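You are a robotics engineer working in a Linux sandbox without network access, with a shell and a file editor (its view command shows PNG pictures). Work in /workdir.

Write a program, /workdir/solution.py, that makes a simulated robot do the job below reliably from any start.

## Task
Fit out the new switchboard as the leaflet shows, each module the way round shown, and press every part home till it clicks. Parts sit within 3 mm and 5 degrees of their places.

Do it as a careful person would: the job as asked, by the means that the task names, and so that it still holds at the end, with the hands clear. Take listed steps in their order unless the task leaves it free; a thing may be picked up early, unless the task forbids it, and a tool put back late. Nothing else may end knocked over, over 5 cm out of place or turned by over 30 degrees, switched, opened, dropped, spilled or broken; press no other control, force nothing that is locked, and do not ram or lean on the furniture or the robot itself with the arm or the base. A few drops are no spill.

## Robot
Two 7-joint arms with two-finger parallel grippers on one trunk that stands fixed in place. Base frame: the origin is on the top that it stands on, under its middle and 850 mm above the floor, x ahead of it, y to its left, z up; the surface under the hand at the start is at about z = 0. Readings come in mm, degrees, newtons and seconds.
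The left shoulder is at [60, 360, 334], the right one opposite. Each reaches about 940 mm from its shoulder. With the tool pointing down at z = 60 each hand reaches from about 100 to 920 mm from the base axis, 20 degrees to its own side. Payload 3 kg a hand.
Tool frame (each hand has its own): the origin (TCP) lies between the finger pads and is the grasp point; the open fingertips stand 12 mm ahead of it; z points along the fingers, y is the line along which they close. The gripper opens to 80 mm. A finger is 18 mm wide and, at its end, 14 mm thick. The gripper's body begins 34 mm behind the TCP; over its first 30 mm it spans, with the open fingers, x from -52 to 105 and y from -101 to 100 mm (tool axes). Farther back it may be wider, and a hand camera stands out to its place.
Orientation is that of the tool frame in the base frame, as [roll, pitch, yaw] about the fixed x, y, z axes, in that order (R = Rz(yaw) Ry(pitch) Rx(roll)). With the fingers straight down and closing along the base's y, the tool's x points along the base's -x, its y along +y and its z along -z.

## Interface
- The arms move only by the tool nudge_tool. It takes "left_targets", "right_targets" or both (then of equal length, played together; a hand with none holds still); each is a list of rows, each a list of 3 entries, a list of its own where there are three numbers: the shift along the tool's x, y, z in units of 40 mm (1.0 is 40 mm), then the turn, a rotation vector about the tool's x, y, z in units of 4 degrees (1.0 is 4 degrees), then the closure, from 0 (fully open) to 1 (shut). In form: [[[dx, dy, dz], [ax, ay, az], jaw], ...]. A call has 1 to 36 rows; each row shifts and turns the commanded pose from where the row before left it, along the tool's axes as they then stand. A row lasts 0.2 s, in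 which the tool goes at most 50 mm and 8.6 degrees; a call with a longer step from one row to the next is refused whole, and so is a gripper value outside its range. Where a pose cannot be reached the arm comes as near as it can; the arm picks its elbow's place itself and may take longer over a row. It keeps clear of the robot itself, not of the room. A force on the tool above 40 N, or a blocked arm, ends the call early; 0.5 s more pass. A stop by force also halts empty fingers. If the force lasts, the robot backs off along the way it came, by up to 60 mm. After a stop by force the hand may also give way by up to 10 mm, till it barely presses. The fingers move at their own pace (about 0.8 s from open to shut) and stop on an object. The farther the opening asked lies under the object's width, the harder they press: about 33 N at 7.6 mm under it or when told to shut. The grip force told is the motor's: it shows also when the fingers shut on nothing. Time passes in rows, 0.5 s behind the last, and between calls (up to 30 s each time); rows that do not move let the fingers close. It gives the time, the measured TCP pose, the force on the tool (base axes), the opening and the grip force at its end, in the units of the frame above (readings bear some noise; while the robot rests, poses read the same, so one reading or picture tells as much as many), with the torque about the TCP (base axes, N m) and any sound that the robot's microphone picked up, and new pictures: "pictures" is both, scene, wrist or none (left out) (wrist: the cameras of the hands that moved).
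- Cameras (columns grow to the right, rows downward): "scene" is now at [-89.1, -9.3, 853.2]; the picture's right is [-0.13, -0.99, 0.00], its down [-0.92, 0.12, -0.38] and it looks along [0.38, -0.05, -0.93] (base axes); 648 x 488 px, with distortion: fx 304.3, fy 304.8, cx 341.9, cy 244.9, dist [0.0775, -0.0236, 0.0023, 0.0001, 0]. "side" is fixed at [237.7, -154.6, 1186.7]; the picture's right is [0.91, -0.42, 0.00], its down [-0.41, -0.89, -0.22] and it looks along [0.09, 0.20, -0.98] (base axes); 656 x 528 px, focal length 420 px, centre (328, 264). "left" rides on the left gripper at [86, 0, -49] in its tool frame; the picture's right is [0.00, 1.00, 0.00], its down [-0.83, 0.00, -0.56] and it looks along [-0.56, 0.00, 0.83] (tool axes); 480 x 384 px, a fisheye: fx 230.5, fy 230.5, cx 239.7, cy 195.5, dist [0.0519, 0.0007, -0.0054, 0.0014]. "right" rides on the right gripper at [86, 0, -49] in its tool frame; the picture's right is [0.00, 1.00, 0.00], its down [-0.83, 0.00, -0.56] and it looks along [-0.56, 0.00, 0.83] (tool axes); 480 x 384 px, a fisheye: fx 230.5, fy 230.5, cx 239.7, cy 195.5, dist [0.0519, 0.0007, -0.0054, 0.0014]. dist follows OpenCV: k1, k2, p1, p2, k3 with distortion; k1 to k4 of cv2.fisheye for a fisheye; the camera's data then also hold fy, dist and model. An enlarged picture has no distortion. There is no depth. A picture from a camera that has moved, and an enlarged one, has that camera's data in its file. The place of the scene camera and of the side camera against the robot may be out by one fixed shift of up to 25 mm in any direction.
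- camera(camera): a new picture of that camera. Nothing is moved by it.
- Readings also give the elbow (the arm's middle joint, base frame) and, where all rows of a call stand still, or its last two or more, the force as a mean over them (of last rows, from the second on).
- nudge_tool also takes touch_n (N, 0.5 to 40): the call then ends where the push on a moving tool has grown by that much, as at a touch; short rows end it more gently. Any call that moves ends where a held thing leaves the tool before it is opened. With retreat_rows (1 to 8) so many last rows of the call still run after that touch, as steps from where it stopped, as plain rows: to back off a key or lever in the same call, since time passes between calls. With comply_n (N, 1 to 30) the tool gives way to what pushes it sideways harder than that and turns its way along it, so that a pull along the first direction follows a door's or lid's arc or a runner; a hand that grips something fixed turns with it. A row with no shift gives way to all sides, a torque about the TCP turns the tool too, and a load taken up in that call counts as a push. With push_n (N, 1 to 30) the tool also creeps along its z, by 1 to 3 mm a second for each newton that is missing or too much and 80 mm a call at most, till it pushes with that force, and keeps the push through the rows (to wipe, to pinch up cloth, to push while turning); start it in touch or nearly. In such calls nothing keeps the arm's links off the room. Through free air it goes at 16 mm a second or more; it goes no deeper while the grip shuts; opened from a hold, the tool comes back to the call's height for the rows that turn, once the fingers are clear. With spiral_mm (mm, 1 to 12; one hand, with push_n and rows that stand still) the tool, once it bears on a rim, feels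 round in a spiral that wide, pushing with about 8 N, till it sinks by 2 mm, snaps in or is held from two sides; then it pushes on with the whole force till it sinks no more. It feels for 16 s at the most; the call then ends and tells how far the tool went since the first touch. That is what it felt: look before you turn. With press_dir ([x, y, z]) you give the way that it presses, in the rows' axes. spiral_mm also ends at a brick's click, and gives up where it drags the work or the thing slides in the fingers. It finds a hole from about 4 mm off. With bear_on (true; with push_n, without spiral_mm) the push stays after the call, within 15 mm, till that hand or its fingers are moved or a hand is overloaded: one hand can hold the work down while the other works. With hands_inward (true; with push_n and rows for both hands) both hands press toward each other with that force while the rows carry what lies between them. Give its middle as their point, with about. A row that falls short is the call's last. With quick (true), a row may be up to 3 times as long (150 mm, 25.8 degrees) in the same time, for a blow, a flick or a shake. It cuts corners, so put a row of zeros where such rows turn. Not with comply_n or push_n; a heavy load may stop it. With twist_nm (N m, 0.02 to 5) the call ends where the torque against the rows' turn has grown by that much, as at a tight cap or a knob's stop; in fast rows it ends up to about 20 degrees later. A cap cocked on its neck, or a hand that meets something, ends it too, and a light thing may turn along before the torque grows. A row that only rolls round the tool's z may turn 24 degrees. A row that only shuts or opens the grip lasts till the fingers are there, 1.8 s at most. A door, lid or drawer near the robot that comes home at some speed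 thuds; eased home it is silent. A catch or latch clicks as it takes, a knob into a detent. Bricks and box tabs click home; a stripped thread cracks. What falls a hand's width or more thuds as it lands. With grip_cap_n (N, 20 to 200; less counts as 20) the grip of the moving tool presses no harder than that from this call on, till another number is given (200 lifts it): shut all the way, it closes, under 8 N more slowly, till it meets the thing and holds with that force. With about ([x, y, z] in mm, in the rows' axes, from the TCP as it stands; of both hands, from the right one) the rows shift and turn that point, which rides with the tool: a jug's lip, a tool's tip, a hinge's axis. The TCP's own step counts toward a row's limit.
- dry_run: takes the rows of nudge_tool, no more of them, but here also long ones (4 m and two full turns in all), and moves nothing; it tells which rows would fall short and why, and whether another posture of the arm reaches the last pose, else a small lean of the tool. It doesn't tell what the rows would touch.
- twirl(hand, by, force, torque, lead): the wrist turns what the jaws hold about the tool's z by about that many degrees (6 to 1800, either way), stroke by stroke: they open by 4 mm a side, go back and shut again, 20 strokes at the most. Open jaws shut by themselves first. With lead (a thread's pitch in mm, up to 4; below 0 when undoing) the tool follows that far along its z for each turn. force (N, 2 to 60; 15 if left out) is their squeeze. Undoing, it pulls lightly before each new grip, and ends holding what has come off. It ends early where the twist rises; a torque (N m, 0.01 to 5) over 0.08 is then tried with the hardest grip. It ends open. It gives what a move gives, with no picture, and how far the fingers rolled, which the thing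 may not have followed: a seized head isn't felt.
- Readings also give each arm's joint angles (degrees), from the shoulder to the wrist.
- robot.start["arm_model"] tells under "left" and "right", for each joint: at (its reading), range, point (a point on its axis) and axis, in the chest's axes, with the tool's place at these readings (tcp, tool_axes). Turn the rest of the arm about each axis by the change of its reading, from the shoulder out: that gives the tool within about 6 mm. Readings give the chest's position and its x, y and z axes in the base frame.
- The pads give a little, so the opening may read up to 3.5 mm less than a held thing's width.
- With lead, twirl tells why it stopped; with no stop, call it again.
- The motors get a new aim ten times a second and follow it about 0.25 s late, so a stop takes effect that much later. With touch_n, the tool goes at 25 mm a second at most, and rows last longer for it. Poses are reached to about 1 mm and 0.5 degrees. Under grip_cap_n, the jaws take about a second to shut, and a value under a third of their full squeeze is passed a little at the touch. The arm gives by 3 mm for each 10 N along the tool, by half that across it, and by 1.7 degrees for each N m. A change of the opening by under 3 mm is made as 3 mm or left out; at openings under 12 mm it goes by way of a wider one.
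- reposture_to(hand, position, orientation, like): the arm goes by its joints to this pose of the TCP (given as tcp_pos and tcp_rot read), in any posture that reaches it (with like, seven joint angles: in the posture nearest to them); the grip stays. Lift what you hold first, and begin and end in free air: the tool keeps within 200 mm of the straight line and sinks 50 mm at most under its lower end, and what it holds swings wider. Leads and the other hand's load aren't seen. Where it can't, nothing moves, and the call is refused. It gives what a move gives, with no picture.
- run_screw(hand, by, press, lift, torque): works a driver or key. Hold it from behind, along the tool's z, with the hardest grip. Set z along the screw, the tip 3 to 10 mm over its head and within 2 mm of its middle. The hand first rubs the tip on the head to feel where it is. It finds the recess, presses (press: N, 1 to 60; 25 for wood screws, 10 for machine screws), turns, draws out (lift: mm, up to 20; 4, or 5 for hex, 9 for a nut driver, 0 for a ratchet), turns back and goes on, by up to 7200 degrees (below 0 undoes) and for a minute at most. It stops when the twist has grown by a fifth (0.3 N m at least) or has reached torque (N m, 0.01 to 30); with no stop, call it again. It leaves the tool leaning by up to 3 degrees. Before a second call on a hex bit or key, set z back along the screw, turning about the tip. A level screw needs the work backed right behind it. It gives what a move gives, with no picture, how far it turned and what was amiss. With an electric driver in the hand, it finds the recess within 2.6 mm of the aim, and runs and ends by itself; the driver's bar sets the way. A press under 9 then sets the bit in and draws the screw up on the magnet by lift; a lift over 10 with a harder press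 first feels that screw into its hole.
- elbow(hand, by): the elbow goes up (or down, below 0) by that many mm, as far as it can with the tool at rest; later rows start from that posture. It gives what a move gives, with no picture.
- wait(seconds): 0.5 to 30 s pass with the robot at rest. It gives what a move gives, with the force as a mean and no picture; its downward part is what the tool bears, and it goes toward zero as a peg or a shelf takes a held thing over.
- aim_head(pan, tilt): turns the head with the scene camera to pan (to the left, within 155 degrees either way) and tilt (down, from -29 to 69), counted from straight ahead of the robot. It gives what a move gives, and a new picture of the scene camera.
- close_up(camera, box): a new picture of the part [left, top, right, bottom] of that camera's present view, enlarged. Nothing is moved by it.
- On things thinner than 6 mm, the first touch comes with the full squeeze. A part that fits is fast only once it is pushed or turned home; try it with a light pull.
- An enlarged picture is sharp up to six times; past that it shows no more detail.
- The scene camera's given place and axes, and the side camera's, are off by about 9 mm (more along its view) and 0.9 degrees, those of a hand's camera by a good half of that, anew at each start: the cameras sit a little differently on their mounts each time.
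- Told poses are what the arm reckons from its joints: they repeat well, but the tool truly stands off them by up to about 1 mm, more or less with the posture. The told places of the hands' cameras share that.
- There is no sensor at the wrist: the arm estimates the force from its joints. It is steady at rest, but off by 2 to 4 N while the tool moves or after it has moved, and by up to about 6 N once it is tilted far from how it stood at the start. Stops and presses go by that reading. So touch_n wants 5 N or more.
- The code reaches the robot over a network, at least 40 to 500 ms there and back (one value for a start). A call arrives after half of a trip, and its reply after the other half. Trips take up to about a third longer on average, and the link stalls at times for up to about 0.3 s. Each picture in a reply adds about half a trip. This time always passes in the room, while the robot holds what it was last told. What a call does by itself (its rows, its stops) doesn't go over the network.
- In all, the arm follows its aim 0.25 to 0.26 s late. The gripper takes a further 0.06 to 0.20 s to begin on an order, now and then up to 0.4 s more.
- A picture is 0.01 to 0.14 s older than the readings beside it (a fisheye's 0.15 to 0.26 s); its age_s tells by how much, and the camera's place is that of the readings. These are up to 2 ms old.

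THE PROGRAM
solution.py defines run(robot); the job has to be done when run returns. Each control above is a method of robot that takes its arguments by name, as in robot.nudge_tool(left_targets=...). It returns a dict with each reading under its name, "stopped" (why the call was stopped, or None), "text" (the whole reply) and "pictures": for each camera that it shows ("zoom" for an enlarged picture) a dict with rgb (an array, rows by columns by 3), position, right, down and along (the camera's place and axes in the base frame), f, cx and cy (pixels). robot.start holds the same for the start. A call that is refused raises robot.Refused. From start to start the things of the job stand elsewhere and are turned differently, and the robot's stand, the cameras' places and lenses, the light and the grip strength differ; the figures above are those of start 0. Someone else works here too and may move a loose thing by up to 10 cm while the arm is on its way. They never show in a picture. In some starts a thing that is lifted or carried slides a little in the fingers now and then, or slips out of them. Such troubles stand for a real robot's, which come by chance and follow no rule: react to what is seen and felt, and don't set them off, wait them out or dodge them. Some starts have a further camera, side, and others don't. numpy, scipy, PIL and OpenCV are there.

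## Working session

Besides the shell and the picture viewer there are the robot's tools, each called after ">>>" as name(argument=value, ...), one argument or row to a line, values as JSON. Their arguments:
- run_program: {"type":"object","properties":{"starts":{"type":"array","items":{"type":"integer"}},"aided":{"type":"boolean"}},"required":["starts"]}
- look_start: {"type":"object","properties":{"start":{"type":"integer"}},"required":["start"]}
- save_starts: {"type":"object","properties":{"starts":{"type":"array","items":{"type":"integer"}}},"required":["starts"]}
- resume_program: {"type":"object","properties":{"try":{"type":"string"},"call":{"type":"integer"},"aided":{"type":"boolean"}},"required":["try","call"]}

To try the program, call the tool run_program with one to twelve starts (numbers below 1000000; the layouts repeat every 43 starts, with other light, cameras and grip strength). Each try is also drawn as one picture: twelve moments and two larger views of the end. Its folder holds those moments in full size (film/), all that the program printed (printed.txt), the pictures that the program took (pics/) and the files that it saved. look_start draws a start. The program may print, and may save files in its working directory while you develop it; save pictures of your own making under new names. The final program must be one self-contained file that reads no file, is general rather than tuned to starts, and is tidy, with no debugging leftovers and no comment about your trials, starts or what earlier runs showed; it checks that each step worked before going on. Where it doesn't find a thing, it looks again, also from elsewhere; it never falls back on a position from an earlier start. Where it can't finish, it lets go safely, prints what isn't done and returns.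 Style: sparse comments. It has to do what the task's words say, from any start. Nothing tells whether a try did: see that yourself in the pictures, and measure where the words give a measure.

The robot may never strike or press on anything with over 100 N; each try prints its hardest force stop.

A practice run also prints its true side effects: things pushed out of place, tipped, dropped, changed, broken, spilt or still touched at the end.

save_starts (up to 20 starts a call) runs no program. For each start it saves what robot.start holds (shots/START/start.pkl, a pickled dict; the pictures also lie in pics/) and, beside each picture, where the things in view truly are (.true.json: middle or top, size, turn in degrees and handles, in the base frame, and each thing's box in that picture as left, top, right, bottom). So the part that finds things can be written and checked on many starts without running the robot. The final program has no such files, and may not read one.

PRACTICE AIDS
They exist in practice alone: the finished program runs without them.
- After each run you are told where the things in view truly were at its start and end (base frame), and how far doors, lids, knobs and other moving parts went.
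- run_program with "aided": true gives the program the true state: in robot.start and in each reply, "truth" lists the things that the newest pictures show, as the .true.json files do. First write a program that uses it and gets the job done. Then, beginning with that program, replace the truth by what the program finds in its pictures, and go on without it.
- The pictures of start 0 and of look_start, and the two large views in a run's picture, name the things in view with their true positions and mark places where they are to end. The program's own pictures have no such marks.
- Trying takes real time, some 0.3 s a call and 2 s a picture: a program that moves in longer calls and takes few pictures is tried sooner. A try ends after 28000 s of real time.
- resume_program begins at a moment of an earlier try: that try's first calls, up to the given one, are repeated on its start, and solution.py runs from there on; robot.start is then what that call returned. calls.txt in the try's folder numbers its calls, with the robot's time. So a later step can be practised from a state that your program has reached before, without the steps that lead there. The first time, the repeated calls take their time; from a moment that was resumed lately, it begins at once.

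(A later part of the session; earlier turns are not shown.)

View /workdir/v/a.png

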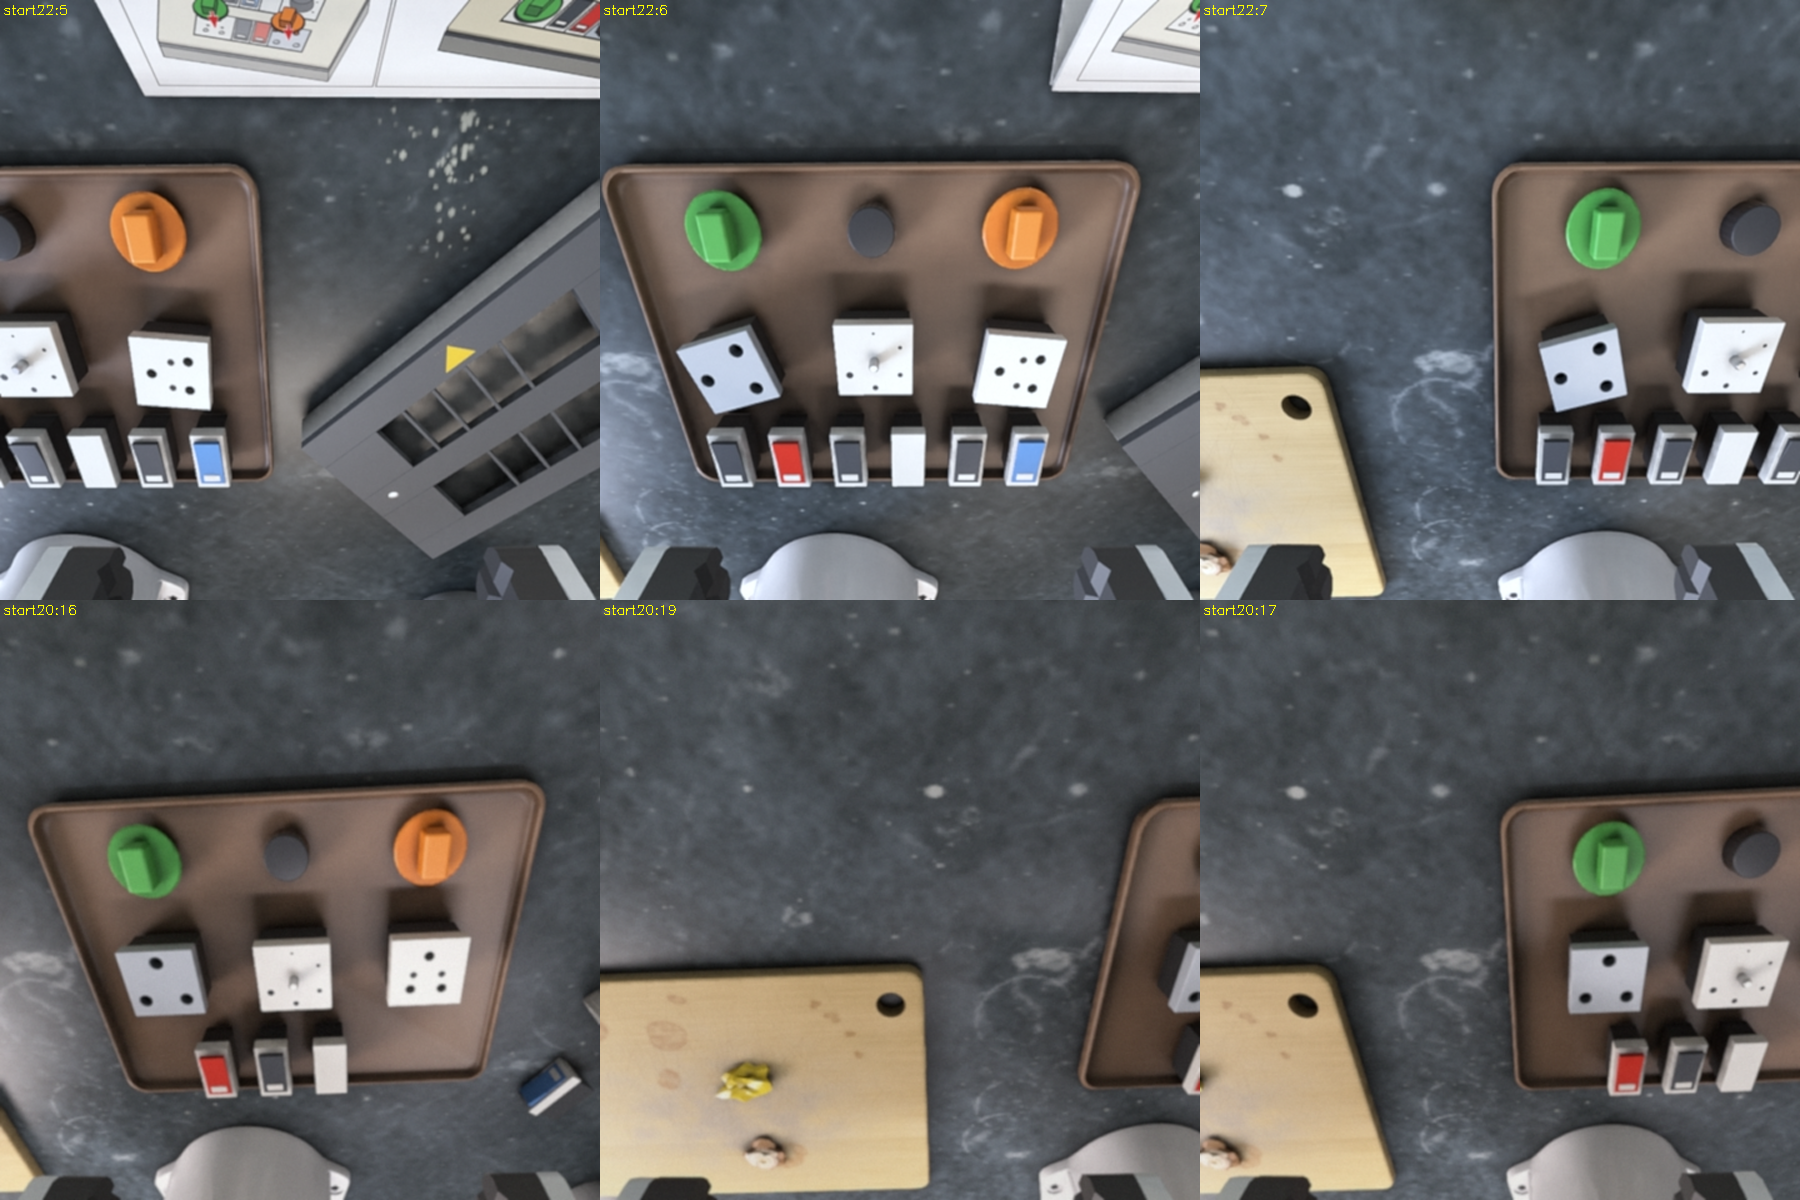

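```bash
cd /workdir && wc -l src/*.py dbg.py && cat src/a_head.py src/b_shapes.py
```

```text
   71 src/a_head.py
  144 src/b_shapes.py
  232 src/c_vision.py
  333 src/d_motion.py
  466 src/e_job.py
  321 src/e_job_old.py
   69 dbg.py
 1636 total
"""Fit out the modular switchboard: modules, cover plate, fan knob, safety caps.

Lengths are in mm, angles in degrees, poses are 4 x 4 matrices in the base frame.
"""
from dataclasses import dataclass

import cv2
import numpy as np
from scipy.optimize import least_squares
from scipy.spatial.distance import cdist
from scipy.spatial.transform import Rotation


# ---------------------------------------------------------------- poses

def turn(axes, angles):
    return Rotation.from_euler(axes, angles, degrees=True).as_matrix()


def pose(position=(0, 0, 0), rotation=np.eye(3)):
    matrix = np.eye(4)
    matrix[:3, :3], matrix[:3, 3] = rotation, position
    return matrix


def flat(x, y, z, yaw=0.0):
    return pose((x, y, z), turn('z', yaw))


def pointing_down(position, yaw, lean=0.0):
    """A tool pose with the camera's side toward yaw; lean raises that side."""
    return pose(position, turn('ZXY', [yaw, 180, lean]))


def shifted(matrix, by):
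    return pose(matrix[:3, 3] + by, matrix[:3, :3])


def twisted(matrix, twist):
    """The pose shifted and turned along its own axes."""
    return matrix @ pose(twist[:3], Rotation.from_rotvec(twist[3:], degrees=True).as_matrix())


def twist_between(first, second):
    step = np.linalg.inv(first) @ second
    return np.r_[step[:3, 3], Rotation.from_matrix(step[:3, :3]).as_rotvec(degrees=True)]


def apply(matrix, points):
    return np.asarray(points, float) @ matrix[:3, :3].T + matrix[:3, 3]


def yaw_of(matrix):
    return np.degrees(np.arctan2(matrix[1, 0], matrix[0, 0]))


def lean_of(tool):
    return np.degrees(np.arcsin(tool[2, 0]))


def wrap(angle, period=360):
    return (angle + period / 2) % period - period / 2


def norm(vectors):
    return np.linalg.norm(vectors, axis=-1)


def apart(first, second):
    return norm(first[:2, 3] - second[:2, 3])


# ---------------------------------------------------------------- the parts, each in its own frame

def path(*corners, piece=5):
    """A polyline cut into short pieces."""
    pieces = []
    for start, end in zip(corners, corners[1:]):
        points = np.linspace(start, end, int(np.ceil(norm(np.subtract(end, start)) / piece)) + 1)
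        pieces += zip(points, points[1:])
    return pieces


def rectangle(width, length, z, x=0, y=0, piece=5):
    corners = [(x + a * width / 2, y + b * length / 2, z) for a, b in ((1, 1), (-1, 1), (-1, -1), (1, -1), (1, 1))]
    return path(*corners, piece=piece)


def circle(diameter, z, x=0, y=0):
    angles = np.linspace(0, 2 * np.pi, max(8, int(diameter * 0.8)), endpoint=False)
    out = np.c_[np.cos(angles), np.sin(angles), 0 * angles] * diameter / 2
    along = np.c_[-out[:, 1], out[:, 0], 0 * angles] * angles[1] * 0.4
    return list(zip(out + (x, y, z) - along, out + (x, y, z) + along))


def uprights(width, length, low, high):
    return [piece for a in (-1, 1) for b in (-1, 1)
            for piece in path((a * width / 2, b * length / 2, low), (a * width / 2, b * length / 2, high))]


def block(width, length, low, high, x=0, y=0):
    return (x - width / 2, y - length / 2, low), (x + width / 2, y + length / 2, high)


def drum(diameter, low, high):
    return [block(diameter * np.cos(a), diameter * np.sin(a), low, high) for a in np.radians([15, 35, 55, 75])]


class Shape:
    """Edges to be seen, solid blocks and spots of known colour; the origin is under the middle of the foot."""

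    def __init__(self, edges, blocks, spots, lookalikes=(0,)):
        self.edges = np.array(edges, float)
        self.blocks = np.array(blocks, float)
        self.solids = self.blocks + [[0.15], [-0.15]]
        self.spots = np.array([place for place, _ in spots], float)
        self.colours = np.array([colour for _, colour in spots], float)
        self.lookalikes = lookalikes
        self.radius = norm(self.edges).max()
        self.top = self.blocks[:, 1, 2].max()


WHITE, GREY, BLACK, HOLE = (210, 208, 206), (178, 183, 196), (70, 71, 76), (52, 51, 51)
BLUE, RED, GREEN, ORANGE = (96, 138, 195), (198, 58, 45), (90, 166, 82), (222, 133, 58)
SLATE, YELLOW, CREAM = (93, 92, 96), (205, 175, 63), (180, 168, 145)
FACE, QUARTERS = 33, (0, 90, 180, 270)


def module(width, colour, edges=(), blocks=(), spots=(), lookalikes=QUARTERS):
    body = width - 2.4, 39.8
    edges = [*rectangle(width, 44, FACE), *rectangle(width, 44, 24), *uprights(width, 44, 24, FACE),
             *rectangle(*body, 3), *uprights(*body, 3, 23), *edges]
    rim = [((x * (width / 2 - 4), y * 19.7, FACE), colour) for x in (-1, 1) for y in (-1, 1)]
    return Shape(edges, [block(width, 44, 24, FACE), block(*body, 1.5, 24), *blocks], [*rim, *spots], lookalikes)


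def rocker(colour):
    def sloped(points):
        return np.add(points, np.array(points)[..., 1:2] * [0, 0, 0.077] + [0, 0, 35.55])

    edges = [*sloped(rectangle(16.8, 35.3, 0) + rectangle(11, 5.5, 0.2, y=-12.7)), *rectangle(16.8, 35.3, FACE)]
    spots = [*((sloped((x, y, 0.2)), colour) for x in (-3, 3) for y in (0, 12.7)),
             *((sloped((x, -12.7, 0.2)), WHITE) for x in (-2, 2))]
    return module(21.7, WHITE, edges, [block(16.8, 35.3, FACE, 34.2), block(16.8, 5, FACE, 36.5, y=15.1)], spots, (0, 180))


def holed(colour, holes, edges=(), blocks=()):
    """A wide module with round marks; what the marks' quarter turns would cover is plain."""
    centres = np.array([(x, y, FACE) for _, x, y in holes])
    plain = [point for angle in QUARTERS[1:] for point in centres @ turn('z', angle) if norm(centres - point).min() > 6.5]
    spots = [*((point, HOLE) for point, (size, _, _) in zip(centres, holes) if size > 2.5),
             *((point, colour) for point in plain)]
    rims = [piece for size, x, y in holes for piece in circle(size, FACE, x, y)]
    return module(44.2, colour, [*rims, *edges], blocks, spots)


def cap(colour):
    edges = [*circle(39.9, 9), *circle(39.9, 11), *circle(38.1, 12.3), *rectangle(13.5, 22.6, 26.2, piece=4),
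             *rectangle(13.6, 23.9, 12.3, piece=4), *uprights(14, 23.1, 13.3, 25.2)]
    spots = [*(((0, y, 26.2), colour) for y in (-7, 0, 7)), *(((x, 0, 12.3), colour) for x in (-14, 14))]
    return Shape(edges, [*drum(39.9, 9, 11), *drum(38.1, 11, 12.3), block(13.5, 22.6, 12.3, 26.2)], spots)


def case():
    edges = rectangle(222, 152, 36, piece=10) + path((-10.4, 56.8, 36), (10.4, 56.8, 36), (0, 71.2, 36), (-10.4, 56.8, 36))
    for y, walls in ((32, (-67.5, -45, -22.5, 0, 22.5, 67.5)), (-32, (-67.5, -22.5, 0, 22.5, 67.5))):
        for left, right in zip(walls, walls[1:]):
            edges += rectangle(right - left - 2.2, 41, 36, (left + right) / 2, y, piece=7)
    spots = [*(((x, 61, 36), YELLOW) for x in (-2, 0, 2)),
             *(((x, y, 36), SLATE) for x, y in ((0, -61), (-30, 61), (30, 61), (0, 0)))]
    return Shape(edges, [block(222, 152, 0, 36)], spots, (0, 180))


def cover():
    edges = rectangle(222.1, 151.3, 7.45, piece=10) + rectangle(221.6, 151.9, 1.1, piece=10)
    edges += [piece for z in (0, 8) for y in (32.05, -32.05) for piece in rectangle(136.1, 46.2, z, y=y, piece=8)]
    blocks = [block(221.6, 17.9, 0, 7.45), *(block(221.6, 20.5, 0, 7.45, y=side * 65.4) for side in (1, -1)),
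              *(block(42.8, 151.3, 0, 7.45, x=side * 89.45) for side in (1, -1)), block(140, 17.9, 0, 8),
              *(block(140, 2, 0, 8, y=side * 56.15) for side in (1, -1)),
              *(block(2, 114, 0, 8, x=side * 69.05) for side in (1, -1))]
    return Shape(edges, blocks, [((x, y, 8), CREAM) for x in (-85, -40, 40, 85) for y in (-65, 0, 65)])


SHAPES = {
    'case': case(),
    'cover plate': cover(),
    'black rocker': rocker(BLACK),
    'blue bell push': rocker(BLUE),
    'red lamp rocker': rocker(RED),
    'blank module': module(21.7, WHITE, spots=[((0, y, FACE), WHITE) for y in (-12, -6, 0, 6, 12)], lookalikes=(0,)),
    'fan regulator': holed(WHITE, [(1.5 + 0.68 * i, *turn('z', -60 * i)[:2, 1] * 17.3) for i in range(5)],
                           circle(4, 42.4), drum(6, FACE, 42.3)),
    'white outlet': holed(WHITE, [(5.9, 0, 11.3), (5.9, -9.5, -10.7), (5.9, 9.5, -10.7), (4.2, -8.4, -0.9), (4.2, 8.4, -0.9)]),
    'grey outlet': holed(GREY, [(8.3, 0, 14.4), (8.3, -12.7, -11.1), (8.3, 12.7, -11.1)]),
    'knob': Shape(circle(23.5, 16) + circle(25.8, 0.2), drum(23.5, 0, 16),
                  [((x, y, 16), BLACK) for x in (-5, 5) for y in (-5, 5)]),
    'green cap': cap(GREEN),
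    'orange cap': cap(ORANGE),
}

TRAY_FLOOR = 4
RESTING_HEIGHT = {'case': 0, 'cover plate': 16}
SMALL_PARTS = [kind for kind in SHAPES if kind not in RESTING_HEIGHT]


def joined(parts, lookalikes=(0,)):
    """Parts at places that differ by quarter turns, as one shape."""
    parts = [(SHAPES[kind], place) for kind, place in parts]
    return Shape(np.vstack([apply(place, shape.edges) for shape, place in parts]),
                 np.vstack([np.sort(apply(place, shape.blocks), axis=1) for shape, place in parts]),
                 [spot for shape, place in parts for spot in zip(apply(place, shape.spots), shape.colours)], lookalikes)


def assembly(parts):
    return joined([('case', np.eye(4)), *parts], (0, 180))
```

```bash
cd /workdir && cat src/c_vision.py
```

```text
# ---------------------------------------------------------------- vision

FAIR = 0.33


class View:
    """An enlarged (pinhole) picture of a hand camera, with what is known to block its sight."""

    def __init__(self, picture, told, mount, blockers):
        self.told, self.camera = told, twisted(told, mount)
        self.focal, self.middle = picture['f'], np.array([picture['cx'], picture['cy']])
        self.image = cv2.GaussianBlur(np.asarray(picture['rgb'], np.float32), (0, 0), 0.8)
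        self.size = np.array(self.image.shape[1::-1])
        self.blockers, self.maps = blockers, {}

    def project(self, points, camera=None):
        local = apply(np.linalg.inv(self.camera if camera is None else camera), points)
        return local[..., :2] / np.maximum(local[..., 2:], 1) * self.focal + self.middle

    def on_level(self, pixels, z):
        rays = np.c_[(pixels - self.middle) / self.focal, np.ones(len(pixels))] @ self.camera[:3, :3].T
        return self.camera[:3, 3] + rays * (z - self.camera[2, 3]) / np.minimum(rays[:, 2:], -0.2)

    def sample(self, pixels):
        return cv2.remap(self.image, pixels.astype(np.float32), None, cv2.INTER_LINEAR,
                         borderMode=cv2.BORDER_REPLICATE)

    def shows(self, points, blockers=()):
        pixels = self.project(points)
        shown = ((pixels > 3) & (pixels < self.size - 4)).all(-1)
        for place, boxes in [*self.blockers, *blockers]:
            back = np.linalg.inv(place)
            start = apply(back, points)[:, None]
            way = apply(back, self.camera[:3, 3]) - start + 1e-9
            low, high = (boxes[:, 0] - start) / way, (boxes[:, 1] - start) / way
            enters, leaves = np.minimum(low, high).max(-1), np.maximum(low, high).min(-1)
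            shown &= ~(np.maximum(enters, 0) < np.minimum(leaves, 1)).any(1)
        return shown

    def edge_maps(self, z, corner, size, cell):
        """Seen from straight above at a level: how clearly an edge runs in each of eight directions."""
        key = z, *corner, *size, cell
        if key not in self.maps:
            fine = int(np.ceil(cell / 0.9))
            x, y = np.meshgrid(*(corner[i] + np.arange(size[i] * fine) * cell / fine for i in (0, 1)))
            pixels = self.project(np.dstack([x, y, np.full_like(x, z)]))
            above = cv2.GaussianBlur(self.sample(pixels), (0, 0), 0.8)
            inside = ((pixels > 2) & (pixels < self.size - 3)).all(-1)
            dx, dy = (cv2.Sobel(above, cv2.CV_32F, *order) / 4 for order in ((1, 0), (0, 1)))
            floor = 4 + 0.06 * above.mean(-1)
            maps = []
            for angle in np.arange(8) * np.pi / 8:
                across, along = (norm(dx * np.float32(np.cos(a)) + dy * np.float32(np.sin(a)))
                                 for a in (angle + np.pi / 2, angle))
                clear = np.maximum(across - 2 * along, 0)
                clear = np.where(inside, clear / (clear + floor), np.float32(0.2))
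                maps.append(cv2.dilate(clear, np.ones((fine + 1 | 1,) * 2))[::fine, ::fine].copy())
            self.maps[key] = maps
        return self.maps[key]


class Contour:
    """The picture's edges that run beside each visible piece of a shape's outline."""

    def __init__(self, view, shape, place, reach, blockers=()):
        blockers = [(place, shape.solids), *blockers]
        ends = apply(place, shape.edges)
        pixels = view.project(ends)
        along = pixels[:, 1] - pixels[:, 0]
        self.shown = (view.shows(ends[:, 0], blockers) & view.shows(ends[:, 1], blockers)
                      & (norm(along) > 1.5))
        self.view, self.count = view, int(self.shown.sum())
        if not self.count:
            return
        pixels, along = pixels[self.shown], along[self.shown]
        self.points = shape.edges[self.shown].mean(1)
        self.normals = along[:, ::-1] * [1, -1] / norm(along)[:, None]
        self.pixels = view.project(apply(place, self.points))
        self.scale = view.focal / apply(np.linalg.inv(view.camera) @ place, self.points)[:, 2]
        span = int(reach * self.scale.max()) + 4
        steps = np.arange(-span, span + 1)
        line = self.pixels[:, None] + steps[:, None] * self.normals[:, None]
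        profile = np.mean([view.sample(line + t * along[:, None]) for t in np.linspace(-0.4, 0.4, 7)], 0)
        slope = norm(profile[:, 2:] - profile[:, :-2])
        before, here, after = slope[:, :-2], slope[:, 1:-1], slope[:, 2:]
        peak = (here >= before) & (here > after)
        floor = 2.5 + 0.04 * profile[:, 2:-2].mean(-1)
        self.offsets = steps[2:-2] + peak * 0.5 * (before - after) / np.minimum(before - 2 * here + after, -1e-6)
        self.weights = peak * here ** 2 / (here ** 2 + floor ** 2)

    def moves(self, place, camera=None):
        """How far, in pixels, each piece lies from where the picture was read."""
        return ((self.view.project(apply(place, self.points), camera) - self.pixels) * self.normals).sum(-1)

    def nearest(self, moves, width):
        """Offset and weight of the edge that suits each piece best."""
        spread = np.maximum(width * self.scale, 0.7)[:, None]
        weights = self.weights * np.exp(-0.5 * ((self.offsets - moves[:, None]) / spread) ** 2)
        best = np.arange(self.count), weights.argmax(1)
        return self.offsets[best], weights[best]

    def slopes(self, place):
        return np.array([self.moves(twisted(place, 0.01 * axis)) for axis in np.eye(6)]).T / 0.01

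    def best_twist(self, place, spans, step):
        """Tries a grid of twists within the spans."""
        slopes = self.slopes(place)
        effect = np.percentile(np.abs(slopes) / self.scale[:, None], 90, axis=0)
        counts = np.floor(np.asarray(spans) * effect / step + 0.5).astype(int)
        twists = np.stack(np.meshgrid(*[np.linspace(-s, s, 2 * n + 1) if n else [0]
                                        for s, n in zip(spans, counts)]), -1).reshape(-1, 6)
        width = self.offsets.shape[1]
        spread = np.maximum(0.7 * step * self.scale, 1)[:, None, None]
        lags = np.arange(width)[:, None] - np.arange(width)
        table = (self.weights[:, None] * np.exp(-0.5 * (lags / spread) ** 2)).max(-1)
        index = np.clip(np.rint(twists @ slopes.T).astype(int) + width // 2, 0, width - 1)
        scores = table[np.arange(self.count), index].mean(1)
        scores -= 0.01 * norm(twists / np.maximum(spans, 1e-6))
        return twists[scores.argmax()]


def fit(view, shape, place, spans, slack, blockers=()):
    """Lays a shape's edges on the picture's: searched within spans, then settled with slack to each axis.

    Gives the pose and, for each visible piece of edge, how well the picture bears it out (0 to 1).
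    """
    reach = max(spans[:3]) * 1.3 + np.radians(max(spans[3:])) * shape.radius + 1
    contour = Contour(view, shape, place, reach, blockers)
    if contour.count < 8:
        return place, np.zeros(1)
    step = max(0.5, max(spans[:3]) / 8, 1 / contour.scale.mean())
    place = twisted(place, contour.best_twist(place, spans, step))
    stiffness = 1 / np.maximum(slack, 1e-4) ** 2
    total = np.zeros(6)
    for width in (step, 0.5, 0.3):
        contour = Contour(view, shape, place, 3 * width, blockers)
        if contour.count < 8:
            return place, np.zeros(1)
        slopes, twist = contour.slopes(place), np.zeros(6)
        for _ in range(6):
            offsets, weights = contour.nearest(slopes @ twist, width)
            weighed = slopes.T * weights / np.maximum(0.5 * contour.scale, 1) ** 2
            twist = np.linalg.solve(weighed @ slopes + np.diag(stiffness), weighed @ offsets - stiffness * total)
        place, total = twisted(place, twist), total + twist
    return place, contour.nearest(contour.moves(place), 0.45)[1] ** 2


def fit_freely(view, shape, place, span):
    """Fits a large thing at any distance near its place, as a camera that sits off its mount shows it."""
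    ray, fits = place[:3, 3] - view.camera[:3, 3], []
    for farther in range(-21, 22, 7):
        fitted = shifted(place, farther * ray / norm(ray))
        for spans in [span, span, 0, 0, 0, 2], [3, 3, 4, 0, 0, 1], [1, 1, 1, 0, 0, 0]:
            fitted, borne = fit(view, shape, fitted, spans, [99, 99, 9, 2, 2, 9])
        fits.append((fitted, borne.mean()))
    return max(fits, key=lambda fitted: fitted[1])


def colour_misfit(view, shape, place):
    spots = apply(place, shape.spots)
    shown = view.shows(spots, [(place, shape.solids)])
    if shown.sum() < len(spots) / 2:
        return 9.0
    seen, wanted = np.log(view.sample(view.project(spots[shown])[None])[0] + 15), np.log(shape.colours[shown] + 15)
    lighter = (seen - wanted).mean(1)
    tint = norm(seen - wanted - lighter[:, None]) / (0.15 + 0.35 * norm(wanted - wanted.mean(1, keepdims=True)))
    shade = (lighter - np.clip(np.median(lighter), -0.35, 0.25)) / 0.45
    misfit = np.minimum(tint ** 2 + np.minimum(shade ** 2, 4), 9)
    return max(misfit[(wanted == colour).all(1)].mean() for colour in wanted)


def likely_places(view, shape, base, window, count):
    """The best matches of a shape's upper edges, at any yaw, in a window (x, y, half width) of the counter."""
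    edges = apply(base, shape.edges)
    middles, ways = edges.mean(1), edges[:, 1] - edges[:, 0]
    low, high = np.sort(apply(base, shape.blocks), axis=1).transpose(1, 0, 2)
    covered = ((middles[:, None] > low - 0.3) & (middles[:, None] < high + [0.3, 0.3, -1.5]))[..., :2].all(-1)
    upper = (np.abs(ways[:, 2]) < 0.3 * norm(ways)) & ~(covered & (middles[:, 2:] < high[:, 2] - 1.5)).any(1)
    middles, ways = middles[upper], ways[upper]
    cell, rim = (1.5, 27) if shape.radius < 70 else (3, 47)
    size = int(2 * window[2] / cell)
    corner = np.subtract(window[:2], window[2] + rim * cell)
    maps = [view.edge_maps(2 * round(z / 2), corner, (size + 2 * rim,) * 2, cell) for z in middles[:, 2]]
    yaws = np.linspace(0, 360, 48 if shape.radius < 70 else 144, endpoint=False)
    scores = np.zeros((len(yaws), size, size), np.float32)
    for score, yaw in zip(scores, yaws):
        shifts = np.rint(middles @ turn('z', yaw).T / cell).astype(int) + rim
        directions = np.rint((np.degrees(np.arctan2(ways[:, 1], ways[:, 0])) + yaw) / 22.5).astype(int) % 8
        for level, (x, y, _), direction in zip(maps, shifts, directions):
            score += level[direction][y:y + size, x:x + size]
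    best, places = scores.max(0) / len(middles), []
    while len(places) < count and best.max() > 0.3:
        y, x = np.unravel_index(best.argmax(), best.shape)
        places.append(flat(*corner + (np.array([x, y]) + rim) * cell, 0, yaws[scores[:, y, x].argmax()]) @ base)
        cv2.circle(best, (int(x), int(y)), 8, 0, -1)
    return places


@dataclass(eq=False)
class Sighting:
    kind: str
    place: np.ndarray
    support: float
    evidence: float


def judge(view, kind, shape, place, span):
    """Fits a standing part near a place, in the likeliest of its lookalike turns."""
    sightings = []
    swing = 0 if kind == 'knob' else np.degrees(span / shape.radius * 2)
    for angle in shape.lookalikes:
        fitted, borne = fit(view, shape, place @ flat(0, 0, 0, angle), [span, span, 0, 0, 0, swing], [9, 9, 0, 0, 0, swing])
        misfit = colour_misfit(view, shape, fitted)
        sightings.append(Sighting(kind, fitted, borne.mean() - 0.06 * misfit, (borne - 0.4).sum() - 4 * misfit))
    return max(sightings, key=lambda sighting: sighting.evidence)


def recognise(view, shapes, window):
    """The parts of these shapes that stand in a window of the counter."""
    sightings, kept = [], []
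    for kind, shape in shapes.items():
        base = flat(0, 0, RESTING_HEIGHT.get(kind, TRAY_FLOOR))
        wide = shape.radius > 70
        sightings += [judge(view, kind, shape, place, 4 if wide else 2.5)
                      for place in likely_places(view, shape, base, window, 2 if wide else 7)]
    for sighting in sorted(sightings, key=lambda sighting: -sighting.evidence):
        gap = 100 if shapes[sighting.kind].radius > 70 else 20
        if sighting.support > FAIR and all(apart(sighting.place, other.place) > gap for other in kept):
            kept.append(sighting)
    return kept
```

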